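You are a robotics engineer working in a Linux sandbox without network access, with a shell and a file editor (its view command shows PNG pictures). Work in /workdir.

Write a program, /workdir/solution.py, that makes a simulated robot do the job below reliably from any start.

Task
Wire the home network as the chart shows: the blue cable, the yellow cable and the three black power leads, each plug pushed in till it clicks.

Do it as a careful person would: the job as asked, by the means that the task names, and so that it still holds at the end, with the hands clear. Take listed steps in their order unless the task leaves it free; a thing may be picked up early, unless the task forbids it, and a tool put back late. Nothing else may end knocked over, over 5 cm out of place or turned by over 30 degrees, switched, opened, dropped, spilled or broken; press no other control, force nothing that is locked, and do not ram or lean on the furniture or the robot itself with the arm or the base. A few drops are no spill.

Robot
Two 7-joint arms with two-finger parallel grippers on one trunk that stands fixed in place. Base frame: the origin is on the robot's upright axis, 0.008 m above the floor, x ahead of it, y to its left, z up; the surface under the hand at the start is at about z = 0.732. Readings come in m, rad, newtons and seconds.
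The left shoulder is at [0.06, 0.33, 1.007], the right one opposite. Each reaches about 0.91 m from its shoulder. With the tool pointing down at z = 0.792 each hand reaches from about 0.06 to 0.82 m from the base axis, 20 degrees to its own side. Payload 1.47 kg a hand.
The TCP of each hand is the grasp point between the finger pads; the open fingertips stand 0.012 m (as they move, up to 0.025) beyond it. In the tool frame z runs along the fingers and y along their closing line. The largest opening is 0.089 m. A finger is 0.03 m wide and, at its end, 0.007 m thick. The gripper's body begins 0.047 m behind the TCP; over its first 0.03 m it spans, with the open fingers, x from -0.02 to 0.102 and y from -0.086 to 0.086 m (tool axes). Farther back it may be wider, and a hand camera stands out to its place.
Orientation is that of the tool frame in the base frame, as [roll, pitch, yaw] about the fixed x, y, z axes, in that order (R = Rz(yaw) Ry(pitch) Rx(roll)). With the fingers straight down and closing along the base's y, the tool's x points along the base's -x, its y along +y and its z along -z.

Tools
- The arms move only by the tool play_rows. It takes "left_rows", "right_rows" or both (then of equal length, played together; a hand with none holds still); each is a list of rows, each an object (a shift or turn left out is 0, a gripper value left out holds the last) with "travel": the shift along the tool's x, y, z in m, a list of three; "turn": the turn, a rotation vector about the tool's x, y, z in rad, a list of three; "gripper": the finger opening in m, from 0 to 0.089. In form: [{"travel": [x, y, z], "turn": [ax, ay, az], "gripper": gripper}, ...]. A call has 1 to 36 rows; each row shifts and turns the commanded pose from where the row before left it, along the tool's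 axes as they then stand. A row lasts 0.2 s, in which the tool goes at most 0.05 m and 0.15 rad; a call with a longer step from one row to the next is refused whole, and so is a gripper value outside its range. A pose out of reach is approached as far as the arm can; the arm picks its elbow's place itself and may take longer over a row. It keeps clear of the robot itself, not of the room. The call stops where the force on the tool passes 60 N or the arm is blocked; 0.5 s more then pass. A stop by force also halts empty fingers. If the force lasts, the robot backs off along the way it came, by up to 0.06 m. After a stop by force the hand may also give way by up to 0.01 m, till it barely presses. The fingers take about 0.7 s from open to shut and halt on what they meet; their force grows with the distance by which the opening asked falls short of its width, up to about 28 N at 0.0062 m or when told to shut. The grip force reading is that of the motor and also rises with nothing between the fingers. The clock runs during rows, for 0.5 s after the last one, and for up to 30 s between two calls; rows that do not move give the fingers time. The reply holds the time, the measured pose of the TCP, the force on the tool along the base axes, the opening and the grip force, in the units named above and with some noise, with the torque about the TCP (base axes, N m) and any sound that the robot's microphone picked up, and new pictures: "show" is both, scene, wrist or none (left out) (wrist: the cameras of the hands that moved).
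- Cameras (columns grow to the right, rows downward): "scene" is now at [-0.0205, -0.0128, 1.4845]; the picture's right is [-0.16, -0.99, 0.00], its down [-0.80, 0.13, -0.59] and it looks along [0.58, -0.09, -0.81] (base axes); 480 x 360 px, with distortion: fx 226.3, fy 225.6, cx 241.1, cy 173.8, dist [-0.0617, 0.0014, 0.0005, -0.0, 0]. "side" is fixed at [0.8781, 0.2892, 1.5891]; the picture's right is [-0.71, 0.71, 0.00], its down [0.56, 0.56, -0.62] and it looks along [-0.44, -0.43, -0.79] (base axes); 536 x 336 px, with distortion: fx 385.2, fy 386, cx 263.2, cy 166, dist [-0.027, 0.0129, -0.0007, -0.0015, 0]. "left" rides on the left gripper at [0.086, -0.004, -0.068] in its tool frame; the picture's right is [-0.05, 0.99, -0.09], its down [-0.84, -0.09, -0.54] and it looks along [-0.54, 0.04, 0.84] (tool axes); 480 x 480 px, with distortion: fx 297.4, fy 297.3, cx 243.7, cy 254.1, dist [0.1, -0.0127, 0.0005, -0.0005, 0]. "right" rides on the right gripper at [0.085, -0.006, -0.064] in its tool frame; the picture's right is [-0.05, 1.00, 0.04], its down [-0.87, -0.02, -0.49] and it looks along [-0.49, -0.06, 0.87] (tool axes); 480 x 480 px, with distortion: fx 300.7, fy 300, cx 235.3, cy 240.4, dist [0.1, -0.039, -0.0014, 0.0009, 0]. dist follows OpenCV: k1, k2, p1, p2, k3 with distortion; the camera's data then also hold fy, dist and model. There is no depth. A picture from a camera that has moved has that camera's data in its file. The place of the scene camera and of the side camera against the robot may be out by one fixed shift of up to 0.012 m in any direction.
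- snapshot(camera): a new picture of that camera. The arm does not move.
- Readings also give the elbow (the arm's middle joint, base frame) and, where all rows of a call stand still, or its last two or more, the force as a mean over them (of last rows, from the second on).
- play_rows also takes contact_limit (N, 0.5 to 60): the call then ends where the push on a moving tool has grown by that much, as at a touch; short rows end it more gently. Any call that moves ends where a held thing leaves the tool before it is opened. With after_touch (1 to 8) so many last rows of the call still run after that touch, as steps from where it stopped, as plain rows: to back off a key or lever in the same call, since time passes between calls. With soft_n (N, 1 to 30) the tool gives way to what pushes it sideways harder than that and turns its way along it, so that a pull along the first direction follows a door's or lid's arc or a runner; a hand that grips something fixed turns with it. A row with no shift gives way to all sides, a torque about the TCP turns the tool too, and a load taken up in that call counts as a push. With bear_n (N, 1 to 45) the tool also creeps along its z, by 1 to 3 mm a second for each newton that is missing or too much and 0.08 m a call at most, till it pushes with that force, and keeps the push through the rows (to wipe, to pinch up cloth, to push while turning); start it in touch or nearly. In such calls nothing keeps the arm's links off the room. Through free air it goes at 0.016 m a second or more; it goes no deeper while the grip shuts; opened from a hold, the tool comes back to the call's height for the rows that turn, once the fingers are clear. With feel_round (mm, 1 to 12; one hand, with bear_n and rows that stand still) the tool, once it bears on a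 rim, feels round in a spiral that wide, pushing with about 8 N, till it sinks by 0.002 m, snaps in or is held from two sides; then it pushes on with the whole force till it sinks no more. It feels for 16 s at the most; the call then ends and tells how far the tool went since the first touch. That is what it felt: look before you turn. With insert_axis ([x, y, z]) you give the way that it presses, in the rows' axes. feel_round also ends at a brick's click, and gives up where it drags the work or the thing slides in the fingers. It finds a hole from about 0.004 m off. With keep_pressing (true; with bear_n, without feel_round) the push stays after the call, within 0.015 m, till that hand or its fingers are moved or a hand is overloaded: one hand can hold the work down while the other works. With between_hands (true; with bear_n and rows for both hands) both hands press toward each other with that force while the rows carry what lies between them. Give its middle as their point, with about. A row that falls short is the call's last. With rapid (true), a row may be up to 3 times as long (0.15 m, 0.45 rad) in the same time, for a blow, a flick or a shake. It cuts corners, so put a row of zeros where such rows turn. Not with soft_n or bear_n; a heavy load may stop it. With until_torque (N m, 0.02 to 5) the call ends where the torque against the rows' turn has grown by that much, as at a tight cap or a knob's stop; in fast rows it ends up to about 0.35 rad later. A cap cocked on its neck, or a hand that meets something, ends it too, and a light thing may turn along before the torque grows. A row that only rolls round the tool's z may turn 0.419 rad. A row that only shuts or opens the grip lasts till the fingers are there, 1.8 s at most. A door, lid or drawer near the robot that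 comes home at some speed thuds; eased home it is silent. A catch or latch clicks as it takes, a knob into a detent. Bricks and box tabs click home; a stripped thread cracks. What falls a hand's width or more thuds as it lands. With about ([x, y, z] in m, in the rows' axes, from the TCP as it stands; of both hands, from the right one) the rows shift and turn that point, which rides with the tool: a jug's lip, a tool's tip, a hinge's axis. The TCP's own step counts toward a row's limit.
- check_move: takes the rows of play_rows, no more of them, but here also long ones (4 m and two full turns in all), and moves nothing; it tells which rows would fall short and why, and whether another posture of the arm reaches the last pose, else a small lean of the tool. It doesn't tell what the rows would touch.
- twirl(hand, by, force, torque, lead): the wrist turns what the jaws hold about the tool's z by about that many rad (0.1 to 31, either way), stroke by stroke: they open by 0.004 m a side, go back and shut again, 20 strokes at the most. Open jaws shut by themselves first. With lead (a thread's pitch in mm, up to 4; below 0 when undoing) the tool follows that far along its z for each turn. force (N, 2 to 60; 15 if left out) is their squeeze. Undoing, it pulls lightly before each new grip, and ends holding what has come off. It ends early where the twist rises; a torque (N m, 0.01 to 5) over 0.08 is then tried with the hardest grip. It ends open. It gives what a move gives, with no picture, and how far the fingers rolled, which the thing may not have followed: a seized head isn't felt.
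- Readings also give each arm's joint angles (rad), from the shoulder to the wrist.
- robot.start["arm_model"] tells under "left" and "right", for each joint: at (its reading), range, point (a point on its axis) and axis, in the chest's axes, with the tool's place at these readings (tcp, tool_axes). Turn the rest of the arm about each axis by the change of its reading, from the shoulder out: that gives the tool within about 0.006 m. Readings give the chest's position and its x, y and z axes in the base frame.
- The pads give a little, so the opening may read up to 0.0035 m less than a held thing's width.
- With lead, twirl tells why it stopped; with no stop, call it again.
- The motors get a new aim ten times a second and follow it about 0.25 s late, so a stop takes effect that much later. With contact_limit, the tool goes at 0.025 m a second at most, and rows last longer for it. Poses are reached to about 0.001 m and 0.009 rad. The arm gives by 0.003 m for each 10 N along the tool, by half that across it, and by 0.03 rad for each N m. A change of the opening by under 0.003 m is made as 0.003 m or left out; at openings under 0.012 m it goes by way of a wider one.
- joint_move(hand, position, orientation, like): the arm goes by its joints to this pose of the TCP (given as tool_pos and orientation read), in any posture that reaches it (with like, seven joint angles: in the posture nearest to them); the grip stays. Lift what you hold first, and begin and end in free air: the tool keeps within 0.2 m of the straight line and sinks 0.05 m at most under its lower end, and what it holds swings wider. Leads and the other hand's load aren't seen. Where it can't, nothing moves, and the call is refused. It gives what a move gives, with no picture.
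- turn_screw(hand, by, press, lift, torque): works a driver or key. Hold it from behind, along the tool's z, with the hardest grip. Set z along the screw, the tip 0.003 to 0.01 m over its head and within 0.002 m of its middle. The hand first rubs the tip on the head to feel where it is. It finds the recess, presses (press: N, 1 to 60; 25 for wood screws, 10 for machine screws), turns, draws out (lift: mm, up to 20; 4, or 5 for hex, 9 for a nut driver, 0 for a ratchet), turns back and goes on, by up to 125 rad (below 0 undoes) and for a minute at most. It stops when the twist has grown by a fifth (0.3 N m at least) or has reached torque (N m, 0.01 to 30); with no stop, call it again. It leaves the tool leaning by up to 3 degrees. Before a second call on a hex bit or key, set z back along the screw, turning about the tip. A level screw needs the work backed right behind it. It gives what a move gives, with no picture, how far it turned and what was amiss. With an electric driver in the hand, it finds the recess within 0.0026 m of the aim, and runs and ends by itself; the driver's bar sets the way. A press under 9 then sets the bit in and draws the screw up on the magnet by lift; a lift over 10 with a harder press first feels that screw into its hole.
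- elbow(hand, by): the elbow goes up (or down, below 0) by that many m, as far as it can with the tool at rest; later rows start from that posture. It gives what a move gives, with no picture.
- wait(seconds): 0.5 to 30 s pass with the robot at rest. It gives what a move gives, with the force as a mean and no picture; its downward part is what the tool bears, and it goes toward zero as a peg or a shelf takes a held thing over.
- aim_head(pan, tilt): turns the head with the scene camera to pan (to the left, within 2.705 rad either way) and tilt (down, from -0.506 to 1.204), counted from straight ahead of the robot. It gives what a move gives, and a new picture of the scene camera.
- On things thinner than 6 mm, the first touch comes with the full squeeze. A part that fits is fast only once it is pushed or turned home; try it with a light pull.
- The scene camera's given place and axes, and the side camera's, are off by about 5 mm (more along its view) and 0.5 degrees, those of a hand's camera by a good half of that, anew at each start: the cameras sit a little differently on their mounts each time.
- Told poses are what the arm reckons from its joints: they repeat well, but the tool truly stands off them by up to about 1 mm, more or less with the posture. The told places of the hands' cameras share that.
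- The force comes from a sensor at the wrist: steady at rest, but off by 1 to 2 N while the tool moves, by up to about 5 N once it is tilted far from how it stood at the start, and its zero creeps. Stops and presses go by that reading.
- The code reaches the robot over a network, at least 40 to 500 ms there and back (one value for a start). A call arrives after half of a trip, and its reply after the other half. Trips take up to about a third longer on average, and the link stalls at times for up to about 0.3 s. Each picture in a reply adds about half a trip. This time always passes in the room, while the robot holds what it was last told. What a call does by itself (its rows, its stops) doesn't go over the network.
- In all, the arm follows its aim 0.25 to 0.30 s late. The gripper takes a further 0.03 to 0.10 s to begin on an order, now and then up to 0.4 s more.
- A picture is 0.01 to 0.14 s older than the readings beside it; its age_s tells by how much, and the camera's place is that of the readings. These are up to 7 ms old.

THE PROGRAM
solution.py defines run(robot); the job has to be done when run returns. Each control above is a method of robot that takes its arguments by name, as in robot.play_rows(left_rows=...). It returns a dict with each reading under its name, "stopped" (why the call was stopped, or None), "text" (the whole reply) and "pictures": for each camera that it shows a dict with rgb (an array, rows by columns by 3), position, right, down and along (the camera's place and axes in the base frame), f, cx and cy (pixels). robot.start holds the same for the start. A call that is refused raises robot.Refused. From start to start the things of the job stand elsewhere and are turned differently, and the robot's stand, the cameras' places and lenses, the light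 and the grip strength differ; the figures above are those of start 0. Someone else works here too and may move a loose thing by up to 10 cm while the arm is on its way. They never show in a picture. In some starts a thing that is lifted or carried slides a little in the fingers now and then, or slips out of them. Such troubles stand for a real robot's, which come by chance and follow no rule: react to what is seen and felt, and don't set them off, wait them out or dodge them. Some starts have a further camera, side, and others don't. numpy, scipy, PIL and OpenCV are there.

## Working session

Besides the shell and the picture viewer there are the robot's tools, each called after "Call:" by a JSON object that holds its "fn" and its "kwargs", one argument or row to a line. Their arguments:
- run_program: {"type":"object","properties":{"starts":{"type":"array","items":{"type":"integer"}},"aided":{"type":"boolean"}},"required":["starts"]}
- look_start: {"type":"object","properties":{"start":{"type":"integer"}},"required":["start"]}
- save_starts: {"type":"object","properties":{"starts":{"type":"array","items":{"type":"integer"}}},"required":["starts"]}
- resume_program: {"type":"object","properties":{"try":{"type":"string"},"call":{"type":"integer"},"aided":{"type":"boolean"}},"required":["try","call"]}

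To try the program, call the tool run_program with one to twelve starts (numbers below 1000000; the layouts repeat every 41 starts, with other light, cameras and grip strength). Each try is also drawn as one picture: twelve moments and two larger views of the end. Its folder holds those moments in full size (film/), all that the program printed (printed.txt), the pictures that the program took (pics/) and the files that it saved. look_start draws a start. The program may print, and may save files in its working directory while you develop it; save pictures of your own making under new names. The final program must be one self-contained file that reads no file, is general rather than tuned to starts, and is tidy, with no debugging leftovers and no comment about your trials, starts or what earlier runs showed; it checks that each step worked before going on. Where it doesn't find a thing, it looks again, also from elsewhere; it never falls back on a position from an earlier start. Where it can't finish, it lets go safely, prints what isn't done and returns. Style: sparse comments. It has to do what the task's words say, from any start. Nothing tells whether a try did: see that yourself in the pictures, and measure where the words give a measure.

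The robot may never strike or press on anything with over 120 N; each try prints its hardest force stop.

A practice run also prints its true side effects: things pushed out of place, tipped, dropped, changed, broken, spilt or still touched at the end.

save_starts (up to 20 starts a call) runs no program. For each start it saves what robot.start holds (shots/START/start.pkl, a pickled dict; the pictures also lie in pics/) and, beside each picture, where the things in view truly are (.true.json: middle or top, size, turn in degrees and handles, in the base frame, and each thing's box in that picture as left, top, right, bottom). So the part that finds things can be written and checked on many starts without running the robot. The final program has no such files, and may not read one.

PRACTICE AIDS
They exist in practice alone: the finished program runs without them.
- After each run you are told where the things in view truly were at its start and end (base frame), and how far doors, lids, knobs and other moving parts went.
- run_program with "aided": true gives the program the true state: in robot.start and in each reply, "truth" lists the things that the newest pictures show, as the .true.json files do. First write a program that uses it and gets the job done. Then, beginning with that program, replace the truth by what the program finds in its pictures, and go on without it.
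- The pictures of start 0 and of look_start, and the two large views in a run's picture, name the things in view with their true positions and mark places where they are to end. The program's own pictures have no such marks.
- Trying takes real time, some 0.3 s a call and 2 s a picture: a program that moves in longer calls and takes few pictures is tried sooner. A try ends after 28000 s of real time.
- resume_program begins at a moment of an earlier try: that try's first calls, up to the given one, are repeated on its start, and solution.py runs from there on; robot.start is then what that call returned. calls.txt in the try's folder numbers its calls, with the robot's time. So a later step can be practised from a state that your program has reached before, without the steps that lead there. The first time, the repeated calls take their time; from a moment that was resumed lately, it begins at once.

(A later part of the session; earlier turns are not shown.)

```bash
cd /workdir/dev && ls && wc -l p*.py && cat p7_job.py
```

```text
base.py
build.sh
crop.py
mk.sh
old_arms.py
old_job1.txt
old_src.py
p1_cam.py
p2_row.py
p3_chart.py
p4_plugs.py
p5_arms.py
p6_plan.py
p7_job.py
rows.pkl
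src.py
sv.py
t0.py
t_chart.py
t_dev.py
t_fing.py
t_plug.py
t_row.py
t_row2.py
util.py
v.sh
w.sh
wrap.py
x1.py
x2.py
x3.py
x4.py
x5.py
x6.py
x7.py
x8.py
x9.py
  195 p1_cam.py
  100 p2_row.py
   56 p3_chart.py
  279 p4_plugs.py
  110 p5_arms.py
  108 p6_plan.py
  606 p7_job.py
 1454 total


# ---------------------------------------------------------------- the job

class Wiring:
    def __init__(self, robot):
        self.arms = Arms(robot)
        self.bench = None
        self.sockets = np.zeros((len(SOCKET_Y), 3))
        self.links = []
        self.plugs = [Plug(colour, end=end) for colour in ['black'] * 3 + ['yellow', 'blue'] for end in HANDS]
        self.leads = Leads(self.plugs)
        self.views, self.mirages = [], []
        self.hold = None

    # ---- getting about

    def camera(self, hand, along, out, up, tilt):
        return stance(self.bench.point(along, out, up), self.bench.yaw, tilt, of=self.arms.eye[hand])

    def aside(self, hand):
        return self.camera(hand, 0.35 - SIDE[hand] * 0.55, 0.24, 0.29, 0.0)

    def over(self, hand, goal, height=0.115):
        """A way to the goal that keeps the hand high, and away from the devices while it turns."""
        start, ends = self.arms.now[hand], []
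        turning = abs(goal[3] - start[3]) > 0.3
        for one in (start, goal):
            _, out, up = self.bench.coordinates(one[:3])
            high = moved(one, UP * max(0, height - up))
            ends.append([high, moved(high, self.bench.out * max(0, 0.09 - out) * turning)])
        way = [start] + ends[0] + ends[1][::-1] + [goal]
        return [b for a, b in zip(way, way[1:]) if np.abs(a - b).max() > 0.001][:-1] + [goal]

    def look(self, goals):
        if not self.arms.move({hand: self.over(hand, goal) for hand, goal in goals.items()}, opening=OPEN, look=True):
            for hand, goal in goals.items():
                self.arms.guarded(hand, self.over(hand, goal), 0.02, 15)
        return [paint(self.arms.view(hand), self.bench) for hand in goals]

    def look_closely(self, hand, point):
        along, out, up = self.bench.coordinates(point)
        self.park(OTHER[hand])
        return [self.look({hand: self.camera(hand, along + SIDE[hand] * aside, max(out + nearer, 0.075), up + 0.188, tilt)})[0]
                for aside, nearer, tilt in ((-0.07, 0.08, -0.05), (0.07, 0.08, -0.05), (0, -0.02, -0.22))]

    def park(self, *hands):
        ways = {hand: self.over(hand, self.aside(hand)) for hand in hands
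                if np.abs(self.aside(hand) - self.arms.now[hand]).max() > 0.03}
        if ways:
            self.arms.move(ways)

    def withdraw(self, hand):
        start = backed(self.arms.now[hand], 0.035)
        up = self.bench.coordinates(start[:3])[2]
        self.arms.move({hand: [start, moved(start, UP * max(0.005, 0.115 - up))]}, step=0.02)

    def taken(self):
        return [self.bench.coordinates(self.sockets[plug.socket])[0] for plug in self.plugs if plug.seated]

    def nearest_hand(self, point):
        return min(HANDS, key=lambda hand: np.linalg.norm(point - self.arms.shoulder[hand]))

    # ---- getting to know the place

    def find_devices(self):
        for hand in HANDS:
            self.arms.ease(hand, 0.5)
        for x, y, z, tilt in ((0.36, 0.25, 1.04, 0.1), (0.42, 0.2, 1.08, 0.15), (0.32, 0.3, 1.1, 0.1)):
            self.arms.move({hand: [stance(np.array([x, SIDE[hand] * y - 0.03, z]), 0.0, tilt)] for hand in HANDS},
                           opening=OPEN, look=True)
            for hand in HANDS:
                self.arms.calibrate(hand)
            row, match = find_row([self.arms.view(hand) for hand in HANDS])
            dbg('row', row, match)
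            if match > 0.25:
                self.bench = Bench(row, row[2] - SOCKET_HEIGHT)
                if self.measure_sockets():
                    return
        raise Stuck('the devices were not found')

    def measure_sockets(self):
        matches = np.zeros(len(SOCKET_Y))
        for devices in ((0, 2), (1, 3)):
            readings = {hand: [] for hand in HANDS}
            for aside, *rest in ((-0.04, 0.15, 0.14, 0.42), (0, 0.105, 0.195, 0.1), (0.04, 0.15, 0.14, 0.42)):
                self.look({hand: self.camera(hand, aside - SOCKET_Y[SOCKET_DEVICE == device].mean(), *rest)
                           for hand, device in zip(HANDS, devices)})
                for hand in HANDS:
                    self.arms.calibrate(hand)
                    readings[hand].append(self.arms.reading)
            for hand, device in zip(HANDS, devices):
                views, own = [self.arms.view(hand, reading) for reading in readings[hand]], SOCKET_DEVICE == device
                self.sockets[own], matches[own] = find_sockets(views, self.bench.row, device)
        x, y, z = self.sockets.T
        line = np.polyfit(y, x, 1)
        dbg('sockets', matches, (np.polyval(line, y) - x) * 1000, (z - z.mean()) * 1000, np.diff(y) * -1000)
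        if matches.mean() < 0.7 or np.abs(np.polyval(line, y) - x).max() > 0.004 or np.ptp(z) > 0.007:
            return False
        row = np.array([np.polyval(line, y[0]), y[0], z.mean(), -np.arctan(line[0])])
        self.bench = Bench(row, row[2] - SOCKET_HEIGHT)
        return True

    def read_links(self):
        readings = []
        for hand, along, out in (('left', 0.3, 0.15), ('left', 0.38, 0.17), ('left', 0.24, 0.13),
                                 ('right', 0.46, 0.13), ('right', 0.38, 0.15), ('right', 0.32, 0.19)):
            self.park(OTHER[hand])
            links = read_chart(self.look({hand: self.camera(hand, along, out, 0.27, 0.85)})[0], self.bench.row)
            dbg('chart', links)
            if links:
                readings.append(sorted(links, key=lambda link: link[1:]))
                if readings.count(readings[-1]) > 1:
                    break
        if not readings:
            raise Stuck('the chart could not be read')
        self.links = max(readings, key=readings.count)

    def touch_table(self):
        """Finds the table's height with the fingers, at a bare spot for each hand."""
        heights = []
        for hand in HANDS:
            self.park(OTHER[hand])
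            spots = self.bench.point(*lattice(0.35 - SIDE[hand] * np.arange(0.1, 0.38, 0.02),
                                              np.arange(0.07, 0.25, 0.01), [0]).T)
            spot = spots[crowding(self.views, np.c_[spots, np.full(len(spots), self.bench.yaw)]).argmin()]
            down = stance(spot, self.bench.yaw, of=TIP)
            self.arms.move({hand: self.over(hand, moved(down, UP * 0.025))}, opening=0.015)
            self.arms.guarded(hand, [moved(down, UP * 0.005)], 0.004, 5)
            if not self.arms.guarded(hand, [moved(down, UP * -0.007)], 0.001, 3.5):
                heights.append(self.arms.now[hand][2] - TIP[2] - 0.0006)
            dbg('touch', hand, heights, self.bench.table, self.arms.reading[hand + '_contact_force'])
            self.withdraw(hand)
        heights = [h for h in heights if abs(h - self.bench.table) < 0.005 and h < min(heights) + 0.0022]
        if heights:
            self.bench = Bench(self.bench.row, np.mean(heights))

    # ---- finding plugs

    def loose(self, colour=None):
        return [plug for plug in self.plugs if not plug.seated and colour in (None, plug.colour)]

    def survey(self):
        """Looks over the table, checks the seated plugs and finds the loose ones."""
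        bench, self.views, widened = self.bench, [], False
        for aside, *rest in ((0.35, 0.27, 0.27, -0.15), (0.15, 0.27, 0.27, -0.15),
                             (0.15, 0.21, 0.25, 0.05), (0.35, 0.21, 0.25, 0.05)):
            self.views += self.look({hand: self.camera(hand, 0.35 - SIDE[hand] * aside, *rest) for hand in HANDS})
        for plug in self.plugs:
            if plug.seated and in_socket(self.views, bench, plug.colour, self.sockets[plug.socket]) < 0.12:
                dbg('UNSEATED', plug.socket)
                plug.seated = False
        for colour in filter(self.loose, KINDS):
            plugs = self.loose(colour)
            found = [one for one in find_plugs(self.views, colour, bench.grid(-0.13, 0.86, 0.004, 0.34, 0.007))
                     if one.match > 0.55 or all(np.linalg.norm(one.place - place) > 0.008 for place in self.mirages)]
            for region in ((-0.13, 0.86, -0.08, 0.01, 0.078), (-0.13, 0.86, 0.01, 0.32, 0.018),
                           (-0.13, 0.86, 0.04, 0.32, 0.03), (0.84, 1.1, -0.05, 0.34, 0.007)):
                if sum(one.match > 0.5 for one in found) < len(plugs):
                    if region[0] > 0 and not widened:
                        self.views, widened = self.views + self.look({'right': self.aside('right')}), True
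                    found += [one for one in find_plugs(self.views, colour, bench.grid(*region)) if one.match > 0.5]
                    found = distinct(found)
            for pair in follow(plugs, found, bench):
                dbg('MIX', [tell(self, p) for p in pair])
                self.leads.mix(*pair)
            dbg('survey', colour, np.round([f.match for f in found[:9]], 2), [tell(self, p) for p in plugs])
        for plug in self.loose():
            if plug.home is None and plug.match:
                plug.home = bench.coordinates(plug.place)[0]
        self.leads.check_lengths()
        for hand in HANDS:
            self.arms.ease(hand)

    def inspect(self, hand, plug):
        """Measures a plug from close by. Returns the views, or None if it isn't where it was."""
        along, out, up = self.bench.coordinates(plug.place)
        up = up if plug.match else 0.007
        views = self.look_closely(hand, self.bench.point(along, out, up))
        near = span(0.016, 0.002)
        found = find_plugs(views, plug.colour, self.bench.point(along + near, out + near[:, None], up), close=True)
        found = [one for one in found if one.match > 0.3 and plug is min(
            self.loose(plug.colour), key=lambda known: np.linalg.norm(one.place - known.place) if known.home else 1)]
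        if not found:
            dbg('inspect: none')
            self.mirages.append(plug.place)
            return None
        best = max(found, key=lambda one: one.match - 20 * np.linalg.norm((one.place - plug.place)[:2]))
        raw = best.pose.copy()  # dbg
        settle(views, self.bench, best)
        plug.pose, plug.match = best.pose, best.match
        dbg('inspect', tell(self, plug, True), 'raw', round((raw[2] - self.bench.table) * 1000, 1), raw[4:])
        return views

    def haul_up(self, colour):
        """Draws back a cord of this colour that runs over the table's edge. Tells whether there was one."""
        edge = np.r_[lattice([-0.092], np.arange(0.0, 0.296, 0.002), [0.003]),
                     lattice(np.arange(-0.092, 0.85, 0.002), [0.296], [0.003])]
        spots = self.bench.point(*edge.T)
        shown = known_mean(seen(self.views, colour, spots)) * (np.abs(edge[:, 0] - 0.8) > 0.015)
        for plug in self.loose(colour):
            if plug.match:
                shown[np.linalg.norm(spots - plug.place, axis=1) < 0.1] = 0
        k = shown.argmax()
        dbg('haul', colour, edge[k], shown[k])
        if shown[k] > 0.4:
            inward = unit(self.bench.point(MIDDLE, 0.05, 0.003) - spots[k])
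            self.drag(colour, np.r_[spots[k], np.arctan2(inward[1], inward[0])], spots[k] + 0.15 * inward, 1.5)
        return shown[k] > 0.4

    # ---- taking and laying down

    def reaches_socket(self, hand, plug, yaw, tilt):
        mouth = self.sockets[plug.socket] + self.bench.out * 0.012
        at = np.array([stance(mouth, *pair, of=TIP) for pair in np.broadcast(yaw, tilt)])
        return (self.arms.stretch(hand, at) < 1) & (clearance(self.bench, [], at, 0.015, 0.0) > 0)

    def hand_for(self, plug):
        """The hand that best reaches both the plug and its socket, else the one nearest the plug."""
        effort = {}
        for hand in HANDS:
            stretch = self.arms.stretch(hand, stance(plug.place, plug.pose[3], 0.25, of=TIP))
            if stretch < 1 and self.reaches_socket(hand, plug, self.bench.yaw, 0.25)[0]:
                effort[hand] = stretch + (SIDE[hand] * wrap(plug.pose[3] - self.bench.yaw) < -0.5)
        return min(effort, key=effort.get) if effort else self.nearest_hand(plug.place)

    def plan_grasp(self, hand, plug, views, to_use):
        """The best stance for taking the plug, the opening, whether it suits the socket, and how cluttered it is."""
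        opening = 2 * plug.kind.half[1] + 0.011
        up = self.bench.coordinates(plug.place)[2]
        floor = up - plug.kind.half[2] if up > 0.06 else 0.0
        stances, covered, ready = plug_grasps(plug, self.bench.table + floor, opening)
        stances = within_wrist(hand, self.bench, stances)
        gap = clearance(self.bench, self.taken(), stances, opening, floor - 0.006 if floor else 0.074)
        able = (gap > 0.003) & (covered > 0.14) & (self.arms.stretch(hand, stances) < 1.015)
        if not able.any():
            return None
        stances, covered, ready, gap = stances[able], covered[able], ready[able], gap[able]
        ready &= self.reaches_socket(hand, plug, stances[:, 3] - wrap(plug.pose[3] - self.bench.yaw), stances[:, 4])
        blocked = clutter(views, stances, plug.kind.half[1] + 0.0025, opening)
        cost = (12 * blocked - covered + 0.5 * np.abs(stances[:, 5]) + 0.2 * np.abs(np.abs(stances[:, 4]) - 0.12)
                + 0.4 * (to_use & ~ready) + 30 * np.maximum(0, 0.008 - gap))
        k = cost.argmin()
        dbg('grasp', stances[k, 3:], 'cov %.2f ready %d blocked %.3f gap %.3f' % (covered[k], ready[k], blocked[k], gap[k]))
        return stances[k], opening, bool(ready[k]), blocked[k]

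    def fetch(self, plug, to_use):
        """Takes a plug in hand; where it can't be got at, shifts it instead. Tells whether it is held."""
        unsure = len(self.leads.partners(plug)) > 1
        hand = self.hand_for(plug) if to_use and not unsure and not plug.misses else self.nearest_hand(plug.place)
        dbg('FETCH' if to_use else 'SHIFT', hand, tell(self, plug), 'socket', plug.socket, 'tries', plug.tries, 'unsure' * unsure)
        views = self.inspect(hand, plug)
        if not views:
            return False
        grasp = self.plan_grasp(hand, plug, views, to_use)
        plug.misses += 1
        awkward = not grasp or (grasp[3] > 0.045) != (plug.misses % 3 == 0)
        if awkward and (self.tow(plug, views) or not grasp and self.shove(plug)):
            return False
        if grasp and self.pick(hand, plug, *grasp[:3]):
            plug.misses = 0
            if unsure and hand == plug.end:
                self.tug()
        return self.hold is not None

    def pick(self, hand, plug, goal, opening, ready):
        arms, width = self.arms, 2 * plug.kind.half[1]
< truncated lines 314-359 >
...   hold.plug.pose = np.r_[tip - heading(yaw) * (kind.half[0] + kind.nose), yaw, 0, 0]
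        return tip, yaw

    def carry(self, *goals):
        """Carries the held plug through the stances; if its cord catches, tries once more from higher up."""
        hand = self.hold.hand
        for height, force in ((CARRY_HEIGHT, 9), (2 * CARRY_HEIGHT, 9)):
            way = self.over(hand, goals[0], height + self.hold.tip[2]) + list(goals[1:])
            arrived = self.arms.guarded(hand, way, 0.03, force)
            self.held()
            if not self.holding() or arrived:
                return self.hold is not None
            dbg('SNAG', tell(self, self.hold.plug), self.arms.reading[hand + '_contact_force'])
        return False

    def lay_down(self, clear_of=None):
        """Lays the held plug on a bare spot: out of another plug's way, else where a hand can go on to its socket."""
        hold, bench = self.hold, self.bench
        plug, yaw = hold.plug, self.held()[1]
        along, out, turn = lattice(np.arange(-0.05, 0.78, 0.015), np.arange(0.08, 0.265, 0.01), span(0.5, 0.5)).T
        yaws = bench.yaw + np.clip(yaw - bench.yaw + turn, -1.9, 1.9)
        places = bench.point(along, out, 0.003)
        tips = places + heading(yaws) * (plug.kind.half[0] + plug.kind.nose) + UP * (plug.kind.half[2] - 0.0025)
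        stances = np.c_[tips - tool_axes(yaws + hold.turn, hold.tilt) @ hold.tip, yaws + hold.turn,
                        np.tile([hold.tilt, 0], (len(yaws), 1))]
        way = places - plug.place
        cost = np.linalg.norm(way, axis=1) + np.maximum(0, -way @ plug.axis) / 2 + 0.06 * np.abs(turn)
        cost += 10 * np.maximum(0, self.arms.stretch(hold.hand, stances) - 0.96)
        cost += SIDE[hold.hand] * (stances[:, 3] - bench.yaw) < -0.5
        if clear_of:
            cost += under_cord(bench, clear_of, places, 0.025)
        else:
            cost += 10 * np.maximum(0, self.arms.stretch(self.nearest_hand(self.sockets[plug.socket]), stances) - 0.88)
        for other in self.leads.partners(plug):
            if other.match:
                taut = np.linalg.norm(places - other.place, axis=1) - plug.kind.length
                cost += 10 * np.maximum(0, taut + 0.06) if other.seated else np.maximum(0, taut)
        best = np.argsort(cost)[:700]
        crowd = crowding(self.views, np.c_[places, yaws][best])
        k = best[(cost[best] + 4 * crowd).argmin()]
        dbg('lay down', along[k], out[k], yaws[k], 'crowd', crowd[(cost[best] + 4 * crowd).argmin()])
        if self.carry(moved(stances[k], UP * 0.02)):
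            self.arms.guarded(hold.hand, [stances[k]], 0.003, 4)
        if self.hold:
            self.set_down()

    def set_down(self):
        """Lowers the held plug onto whatever is under it and lets go."""
        hand = self.hold.hand
        drop = self.held()[0][2] - self.bench.table - self.hold.plug.kind.half[2]
        if drop > 0.012:
            self.arms.guarded(hand, [moved(self.arms.now[hand], -UP * drop)], 0.003, 4)
            self.held()
        self.release()

    # ---- shifting a plug that can't be got at

    def tow(self, plug, close_views):
        """Drags a plug to a freer place by its cord. Tells whether there was a place to take the cord."""
        bench, views = self.bench, close_views + self.views
        cord = trace_cord(views, bench, plug, 0.34)[2:]
        if not len(cord):
            return False
        hand = self.nearest_hand(plug.place)
        stances = cord_grasps(hand, bench, cord)
        leash = np.linalg.norm(cord[:, :3] - plug.place, axis=1)
        cost = leash + 2 * clutter(views, stances + np.r_[UP * 0.002, 0, 0, 0], plug.kind.cord + 0.004, PINCH)
        cost += clearance(bench, self.taken(), stances, PINCH) < 0.004
        cost += (bench.coordinates(cord[:, :3])[1] > 0.295) | (self.arms.stretch(hand, stances) > 1.01)
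        k = cost.argmin()
        dbg('tow cord', len(cord), 'leash', leash[k], 'cost', cost[k], bench.coordinates(cord[k, :3]))
        if cost[k] > 0.6:
            return False
        way = cord[k, :3] - plug.place
        turn, travel = lattice(span(1.2, 0.1), np.arange(0.04, 0.17, 0.01)).T
        yaws = np.arctan2(way[1], way[0]) + turn
        places = np.r_[plug.place[:2], bench.table + 0.003] + heading(yaws) * travel[:, None]
        ends = places + heading(yaws) * leash[k]
        along, out, _ = bench.coordinates(ends)
        cost = (travel + 0.03 * np.abs(turn) + 1.5 * crowding(views, np.c_[places, yaws])
                + 4 * np.maximum(0, 0.075 - bench.coordinates(places)[1])
                + (np.abs(out - 0.18) > 0.11) + (np.abs(along - 0.35) > 0.42))
        j = cost.argmin()
        dbg('tow to', bench.coordinates(places[j]), along[j], out[j], turn[j], cost[j])
        return self.drag(plug.colour, cord[k], ends[j])

    def drag(self, colour, spot, goal, swing=0.3):
        """Pinches a cord near the spot (x, y, z, heading) and draws it to the goal. Tells whether it got at it."""
        bench, arms, hand = self.bench, self.arms, self.nearest_hand(spot[:3])
        spot, match = fit_cord(self.look_closely(hand, spot[:3]), bench, colour, spot, swing)
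        pinch = cord_grasps(hand, bench, spot[None])[0]
        dbg('cord', bench.coordinates(spot[:3]), spot[3], match)
        if match < 0.35 or clearance(bench, self.taken(), pinch[None], PINCH)[0] < 0:
            return False
        way = goal - spot[:3]
        yaw = pinch[3] + wrap(np.arctan2(way[1], way[0]) - spot[3]) / 2
        end = np.r_[goal[:2], pinch[2] + 0.015, bench.yaw + SIDE[hand] * max(-0.5, SIDE[hand] * (yaw - bench.yaw)), 0, 0]
        if arms.move({hand: self.over(hand, backed(pinch, 0.04))}, step=0.03, opening=PINCH):
            if arms.guarded(hand, [backed(pinch, 0.004)], 0.004, 6):
                arms.guarded(hand, [backed(pinch, -0.003)], 0.001, 3.5)
            arms.move({hand: [backed(arms.now[hand], 0.0003)]})
            width = arms.grip(hand, 0)
            dbg('pinch', width, arms.now[hand][2] - pinch[2], arms.reading[hand + '_contact_force'])
            if width > 0.0015:
                arms.guarded(hand, [backed(pinch, 0.015), end], 0.012, 8)
                arms.guarded(hand, [backed(arms.now[hand], -0.008)], 0.004, 5)
            arms.grip(hand, PINCH + 0.006)
        self.withdraw(hand)
        return True

    def shove(self, plug):
        """Pushes a plug by its tip, along and away from the plank, so that its cord bows out."""
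        bench, arms, hand = self.bench, self.arms, self.nearest_hand(plug.place)
        along, out, _ = bench.coordinates(plug.tip)
        toward = -np.sign(plug.axis @ bench.along)

        def at(on, away):
            point = bench.point(along + toward * (on - 0.007), max(out, 0.0175) + away, 0.003)
            return stance(point, bench.yaw, 0.1, of=TIP)
        dbg('shove')
        self.park(OTHER[hand])
        if (arms.move({hand: self.over(hand, backed(at(-0.01, 0.005), 0.09))}, step=0.03, opening=0)
                and arms.guarded(hand, [at(-0.01, 0.003), at(-0.006, 0)], 0.003, 5)):
            arms.guarded(hand, [at(0.006, 0), at(0.075, 0.018)], 0.004, 8)
        self.withdraw(hand)
        return True

    # ---- telling the black leads apart

    def tug(self):
        """Draws the held plug outward, while the other hand watches, till it shows which far plug is on its cord."""
        bench, hold, leads = self.bench, self.hold, self.leads
        plug, watcher, length = hold.plug, OTHER[hold.hand], hold.plug.kind.length
        others = [other for other in self.loose(plug.colour) if other.end != plug.end and other.match]
        middle = np.mean([bench.coordinates(other.place)[0] for other in others] + [0.35 - SIDE[watcher] * 0.3])
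        grid = bench.grid(middle - 0.28, middle + 0.28, 0.004, 0.32, 0.007)

        def watch():
            if others:
                follow(others, find_plugs([paint(self.arms.view(watcher), bench)], plug.colour, grid), bench, 0.04)
            return {other: other.place for other in others if other.match}
        self.look({watcher: self.camera(watcher, middle, 0.28, 0.32, 0.05)})
        before = watch()
        tip, yaw = self.held()
        along, out, _ = bench.coordinates(tip)
        yaw += wrap(bench.yaw + SIDE[hold.hand] * np.pi / 2 - yaw)
        far = [other.place for other in leads.partners(plug) if other.home]
        outward = -SIDE[hold.hand]
        for tip in bench.point(np.arange(along, 0.35 + outward * 0.54, outward * 0.02), max(out, 0.08), 0.035):
            if far and np.linalg.norm(far - tip, axis=1).max() < length - 0.02:
                continue
            arrived = self.arms.guarded(hold.hand, [hold.at(tip, yaw)], 0.01, 6)
            self.held()
            if not self.holding():
                return
            now = watch()
            leads.check_lengths()
            taut = [other for other in leads.partners(plug)
                    if other.match and np.linalg.norm(other.place - plug.place) > length - 0.045]
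            came = {other: (now[other] - before[other]) @ bench.along * outward for other in now if other in before}
            drawn = [other for other in taut if (came.get(other, 0) > 0.045 if arrived else other.seated)]
            dbg('tug', arrived, tell(self, plug), [(tell(self, o), round(came.get(o, 0) * 1000), round(np.linalg.norm(o.place - plug.place) * 1000)) for o in others], len(leads.orders))
            if len(drawn) == 1:
                leads.join(plug, drawn[0])
            if not arrived or len(leads.partners(plug)) == 1:
                dbg('PAIRS', [(tell(self, a), tell(self, b)) for a, b in leads.pairs()[:3]], len(leads.orders))
                return

    # ---- plugging in

    def insert(self):
        """Pushes the held plug into its socket till it clicks, and lets go. Keeps hold of it if it doesn't."""
        arms, bench, hold = self.arms, self.bench, self.hold
        hand, plug, mouth = hold.hand, hold.plug, self.sockets[hold.plug.socket]

        def at(out, up=0.0):
            return hold.at(mouth + bench.out * out + UP * up, bench.yaw)

        def depth():
            return (mouth - self.held()[0]) @ bench.out

        def push(force, step):
            further = plug.kind.nose - depth() + 0.003 + force * 0.00017
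            arms.guarded(hand, [moved(arms.now[hand], -bench.out * further)], step, force)
            dbg('push', force, 'depth %.1f' % (depth() * 1000), (arms.now[hand] - at(0))[1:] * 1000, arms.opening(hand))

        def feel():
            arms.call('play_rows', **{hand + '_rows': [{}] * 3}, bear_n=14, feel_round=6, about=hold.tip.tolist(),
                      insert_axis=(-bench.out @ tool_axes(*at(0)[3:])).tolist())
            dbg('FEEL', 'depth %.1f' % (depth() * 1000), (arms.now[hand] - at(0))[1:] * 1000, arms.opening(hand))
            if not clicked() and np.abs(arms.now[hand] - at(0))[3:].max() > 0.03:
                arms.guarded(hand, [hold.at(self.held()[0], bench.yaw)], 0.002, 20)

        def clicked():
            return arms.sounds.count('snap') > clicks
        if not hold.firm or not self.reaches_socket(hand, plug, *at(0)[3:5])[0]:
            return
        if not self.carry(at(0.08, 0.02), at(0.012, 0.018), at(0.008)):
            return
        dbg('before', tell(self, plug, True))
        clicks = arms.sounds.count('snap')
        for rise in (None, 0.0, 0.003, -0.003):
            arms.guarded(hand, [at(0.003, rise or 0.0)], 0.003, 25)
            if rise is None:
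                push(14, 0.002)
            else:
                feel()
            for force in (28, 46):
                if not clicked() and depth() > 0.002:
                    push(force, 0.001)
            if clicked():
                plug.seated = True
                dbg('SEATED', plug.socket)
                self.release()
            if not self.holding():
                return
            arms.move({hand: [moved(arms.now[hand], bench.out * (depth() + 0.004))]}, step=0.003)
        arms.move({hand: [at(0.03)]}, step=0.005)
        self.holding()

    # ---- the whole job

    def assign(self):
        """Gives each plug its socket: the leads go to the links in their order along the row."""
        free = [link for link in self.links if not any(p.seated and p.socket in link[1:] for p in self.plugs)]
        for left, right in sorted(self.leads.pairs(), key=lambda pair: pair[1].home or 1):
            seated = {plug.socket for plug in (left, right) if plug.seated}
            link = next(one for one in (self.links if seated else free) if one[0] == left.colour and seated <= set(one))
            free = [one for one in free if one != link]
            left.socket, right.socket = link[1:]

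    def turn(self, plug):
        """The order of work. Plugs that cross over go early, while the cords they may catch on are slack."""
        link = next(link for link in self.links if plug.socket in link[1:])
        side = int(-SOCKET_Y[list(link[1:])].mean() > MIDDLE)
        crosses = plug.end != HANDS[side]
        return side if crosses and plug.colour == 'black' else 2 + 2 * side + crosses

    def in_the_way(self, plug):
        return [other for other in self.loose() if other is not plug and plug.match and other.match
                and other.shifts < 3 and under_cord(self.bench, plug, other.place)]

    def urgency(self, plug):
        rivals = sum(self.turn(other) == self.turn(plug) for other in self.in_the_way(plug))
        return plug.tries // 5, self.turn(plug), rivals, self.bench.coordinates(plug.place)[1] if plug.match else 1

    def step(self):
        """Gets the next plug one step on."""
        self.assign()
        plug = min(self.loose(), key=self.urgency)
        socket, others = plug.socket, self.in_the_way(plug)
        if others:
            other = min(others, key=lambda one: one.shifts)
            other.shifts += 1
            if self.fetch(other, False):
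                self.lay_down(plug)
            return
        plug.tries += 1 if plug.match else 3
        if not plug.match and (self.haul_up(plug.colour) or plug.pose is None):
            return
        if self.fetch(plug, True):
            self.assign()
            if plug.socket == socket and len(self.leads.partners(plug)) == 1:
                self.insert()
        if self.hold:
            self.lay_down()

    def work(self):
        self.find_devices()
        self.read_links()
        self.survey()
        self.touch_table()
        for _ in range(50):
            self.step()
            self.survey()
            if not self.loose():
                return

    def finish(self):
        if self.hold:
            self.set_down()
        if self.bench:
            self.park(*HANDS)


def run(robot):
    job = Wiring(robot)
    for part in (job.work, job.finish):
        try:
            part()
        except (Stuck, robot.Refused) as reason:
            print('Stopped:', reason)
    for plug in job.loose():
        print('Not done: a %s plug is not plugged in' % plug.colour)
```

```bash
cd /workdir/dev && cat p5_arms.py p6_plan.py
```

```text
# ---------------------------------------------------------------- arms

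TIP = np.array([0, 0, 0.0246])
EASY_POSTURE = np.array([-1.0, 0.45, 1.2, 2.0, -0.3, 1.3, -2.5])


class Arms:
    """Moves the hands through stances and keeps the latest readings."""

    def __init__(self, robot):
        self.robot = robot
        self.reading, self.sounds = {}, ''
        self.now = {hand: np.zeros(6) for hand in HANDS}
        self.take(robot.start)
        self.shoulder = {hand: np.add(robot.start['chest position'], robot.start['arm_model'][hand]['point'][0])
                         for hand in HANDS}
        self.shift, self.eye, self.fits = {}, {}, {hand: [] for hand in HANDS}
        for hand in HANDS:
            self.calibrate(hand)

    def take(self, reply):
        self.reading = {**{k: v for k, v in self.reading.items() if k.startswith(('left_', 'right_'))}, **reply}
        self.sounds += str(reply.get('heard') or '')
        for hand in HANDS:
            self.locate(hand, self.now[hand][3])

    def locate(self, hand, near_yaw):
        point, axes = tool_pose(self.reading, hand)
        yaw, lean, pitch = Rotation.from_matrix(axes @ FINGERS_DOWN).as_euler('ZXY')
        self.now[hand] = np.r_[point, near_yaw + wrap(yaw - near_yaw), -pitch, lean]

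    def call(self, name, **arguments):
        self.take(getattr(self.robot, name)(**arguments))

    def opening(self, hand):
        return self.reading[hand + '_grip_width']

    def pictured(self, hand):
        if hand not in (self.reading.get('pictures') or {}):
            self.call('snapshot', camera=hand)
        return self.reading

    def view(self, hand, reading=None):
        return View(reading or self.pictured(hand), hand, self.shift[hand])

    def calibrate(self, hand):
        view = View(self.pictured(hand), hand)
        shift, quality = camera_shift(view)
        self.fits[hand].append((quality, shift @ view.tool))
        least = max(0.5, max(q for q, _ in self.fits[hand]) - 0.15)
        self.shift[hand] = np.median([s for q, s in self.fits[hand] if q >= least] or [np.zeros(3)], 0)
        self.eye[hand] = (view.eye - view.tcp) @ view.tool + self.shift[hand]

    def stretch(self, hand, stances):
        """The share of the arm's comfortable reach that stances take."""
        down = tool_axes(*stances[..., 3:].T)[..., 2]
        arm = stances[..., :3] - 0.15 * down - self.shoulder[hand]
        along = (arm * down).sum(-1)
        return np.hypot(along, np.sqrt((arm * arm).sum(-1) - along ** 2) - 0.076) / 0.628

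    def rows(self, hand, way, step, swing=0.125):
        rows, last = [], self.now[hand]
        for goal in way:
            change = goal - last
            count = max(np.linalg.norm(change[:3]) / step, (np.hypot(*change[3:5]) + abs(change[5])) / swing, 1)
            for here in np.linspace(last, goal, int(np.ceil(count)) + 1)[1:]:
                axes = tool_axes(*last[3:])
                rows.append({'travel': ((here - last)[:3] @ axes).tolist(),
                             'turn': Rotation.from_matrix(axes.T @ tool_axes(*here[3:])).as_rotvec().tolist()})
                last = here
        return rows

    def move(self, ways, step=0.045, opening=None, look=False, **options):
        """Plays each hand's way, all at once, and tells whether they got to its end."""
        rows = {hand: self.rows(hand, way, step) for hand, way in ways.items()}
        yaws = {hand: (self.now[hand][3] + way[-1][3]) / 2 for hand, way in ways.items()}
        count = max(map(len, rows.values())) + look
        for hand in rows:
            rows[hand] += [{} for _ in range(count - len(rows[hand]))]
            if opening is not None:
                rows[hand][0]['gripper'] = opening
        for first in range(0, count, 36):
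            show = {'show': 'wrist'} if look and first + 36 >= count else {}
            self.call('play_rows', **{h + '_rows': r[first:first + 36] for h, r in rows.items()}, **show, **options)
            arrived = not self.reading['stopped'] and 'out of reach' not in self.reading['text']
            if not arrived:
                break
        for hand, yaw in yaws.items():
            self.locate(hand, yaw)
        return arrived

    def guarded(self, hand, way, step, force):
        return self.move({hand: way}, step, contact_limit=force)

    def grip(self, hand, opening):
        self.call('play_rows', **{hand + '_rows': [{'gripper': opening}]})
        return self.opening(hand)

    def ease(self, hand, slack=1.0):
        """Brings an arm whose joints have wandered back to an easy posture."""
        off = np.abs(self.reading[hand + '_joint angles'] - EASY_POSTURE)
        if (off > slack * np.array([1.5, 1.3, 1.6, 2.0, 1.6, 1.25, 2.0])).any():
            try:
                self.call('joint_move', hand=hand, position=[0.4, SIDE[hand] * 0.3, 1.1],
                          orientation=[np.pi, 0, np.pi], like=EASY_POSTURE.tolist())
            except self.robot.Refused:
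                return
            self.locate(hand, 0.0)


# ---------------------------------------------------------------- planning

CARRY_HEIGHT = 0.065
PINCH = 0.018       # the opening for taking a cord


@dataclass
class Hold:
    """A plug in a hand: its tip in the tool frame, and the hand's tilt and extra yaw when the plug is level."""
    hand: str
    plug: Plug
    tip: np.ndarray
    tilt: float
    turn: float
    firm: bool

    def at(self, tip, yaw, lean=0.0):
        return stance(tip, yaw + self.turn, self.tilt, lean, of=self.tip)


def in_room(points, stances):
    """Tool frame points for each of several stances."""
    return np.einsum('nij,kj->nki', tool_axes(*stances[:, 3:].T), points) + stances[:, None, :3]


def backed(one, by):
    return np.r_[one[:3] - by * tool_axes(*one[3:])[:, 2], one[3:]]


def moved(one, by):
    return np.r_[one[:3] + by, one[3:]]


def within_wrist(hand, bench, stances):
    """The same finger positions, with the hand turned half round where the wrist needs that."""
    yaw = wrap(stances[:, 3] - bench.yaw)
    flip = SIDE[hand] * yaw < -0.5
    turned = np.c_[stances[:, :3], bench.yaw + yaw + flip * np.pi * SIDE[hand], stances[:, 4:]]
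    turned[flip, 4:] *= -1
    return turned


def hand_outline(opening):
    profile = [(0.015, 0.007, 0), (0.0155, 0.012, 0.016), (0.0175, 0.015, 0.03), (0.018, 0.019, 0.046),
               (0.018, 0.033, 0.061), (0.018, 0.04, 0.072)]
    fingers = [lattice([-x, 0, x], [-opening / 2 - y, opening / 2 + y], [TIP[2] - back]) for x, y, back in profile]
    return np.concatenate(fingers + [lattice([-0.028, 0.028], [-0.065, 0, 0.065], [-0.047]),
                                     lattice([0.065, 0.105], [-0.025, 0.025], [-0.047, -0.09]),
                                     lattice([-0.07, 0.05], [-0.05, 0.05], [-0.1])])


def clearance(bench, taken, stances, opening, device_top=0.074):
    """How far the hand stays from the devices, the aerials, the chart and the plugs in the taken sockets."""
    along, out, up = bench.coordinates(in_room(hand_outline(opening), stances))
    blocks = [(-0.06, 0.76, 0.002, device_top), (0.53, 0.75, -0.06, 0.2), (0.0, 0.72, -0.115, 0.3)]
    blocks += [(s - 0.008, s + 0.008, 0.042, 0.052) for s in taken]
    gaps = [np.max([first - along, along - last, out - front, up - top], 0) for first, last, front, top in blocks]
    return np.min(gaps, (0, 2))


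def clutter(views, stances, inner, opening):
    """The share of the fingertips' way, down and shut, that something seems to lie in."""
    across = np.linspace(inner, opening / 2 + 0.008, 6)
    points = lattice(span(0.016, 0.002), np.r_[across, -across], TIP[2] - np.array([0.0005, 0.004, 0.008]))
    blocked = ramp(occupied(views, in_room(points, stances)), 0.4, 0.75)
    return blocked.reshape(len(stances), -1, 3).max(2).mean(1)


def plug_grasps(plug, floor, opening):
    """Stances that take a plug by its sides; how much of a side the pad covers; whether they leave its end free."""
    half, axes = np.array(plug.kind.half), plug_axes(np.r_[plug.pose[:5], 0])
    shift, tilt, lean, lift = lattice([-0.007, -0.011, -0.016, -0.02, 0, 0.007, 0.013, 0.019],
                                      [0.12, 0.04, 0.25, 0.4, -0.2, -0.4], span(0.3, 0.1), [0.0015, 0.0055]).T
    tool = tool_axes(plug.pose[3], tilt, lean)
    down = tool_axes(plug.pose[3], 0 * tilt, lean)[:, :, 2]
    tips = plug.place + shift[:, None] * axes[:, 0]
    lowest = tips[:, 2] - 0.0145 * np.abs(tool[:, 2, 0]) - (opening / 2 + 0.007) * np.abs(tool[:, 2, 1])
    tips = tips + down * np.minimum((lowest - floor - lift) / -down[:, 2], half[2] + 0.002)[:, None]
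    side = plug.place + lattice(np.linspace(-1, 1, 15), [0], np.linspace(-0.93, 0.93, 12)) * half @ axes.T
    x, _, z = np.einsum('nki,nij->jnk', side - tips[:, None], tool)
    covered = ((np.abs(x) < 0.015) & (z < -0.0005)).mean(1)
    level = tilt - plug.pose[4]
    ready = (shift < -0.005) & (level > 0) & (level < 0.48) & (np.abs(lean) < 0.15) & (covered > 0.3)
    return np.c_[tips - tool @ TIP, np.full_like(tilt, plug.pose[3]), tilt, lean], covered, ready


def cord_grasps(hand, bench, spots):
    """Stances that pinch a cord on the table at spots given as rows of x, y, z and the cord's heading."""
    return within_wrist(hand, bench, np.c_[spots[:, :2], np.full(len(spots), bench.table + TIP[2]),
                                           spots[:, 3] + np.pi, np.zeros((len(spots), 2))])


def crowding(views, poses):
    """How much lies where plugs at these poses (x, y, z, yaw) and the fingers round them would be."""
    patch = lattice(span(0.039, 0.003), span(0.03, 0.003), [0])
    weight = np.exp(-(patch[:, 0] / 0.034) ** 4 - (patch[:, 1] / 0.024) ** 4)
    shown = seen(views, 'any', placed(patch, poses))
    return np.where(np.isfinite(shown).any(0), ramp(known_mean(shown), 0.1, 0.6), 0.5) @ weight / weight.sum()


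def under_cord(bench, plug, points, margin=0.0):
    """Which points the plug's cord may come to lie on when it is plugged in."""
    socket = -SOCKET_Y[plug.socket]
    first, last = sorted((socket, (socket + bench.coordinates(plug.place)[0]) / 2))
    along, out, _ = bench.coordinates(points)
    return np.max([first - 0.06 - along, along - last - 0.06, out - 0.19], 0) < margin
```

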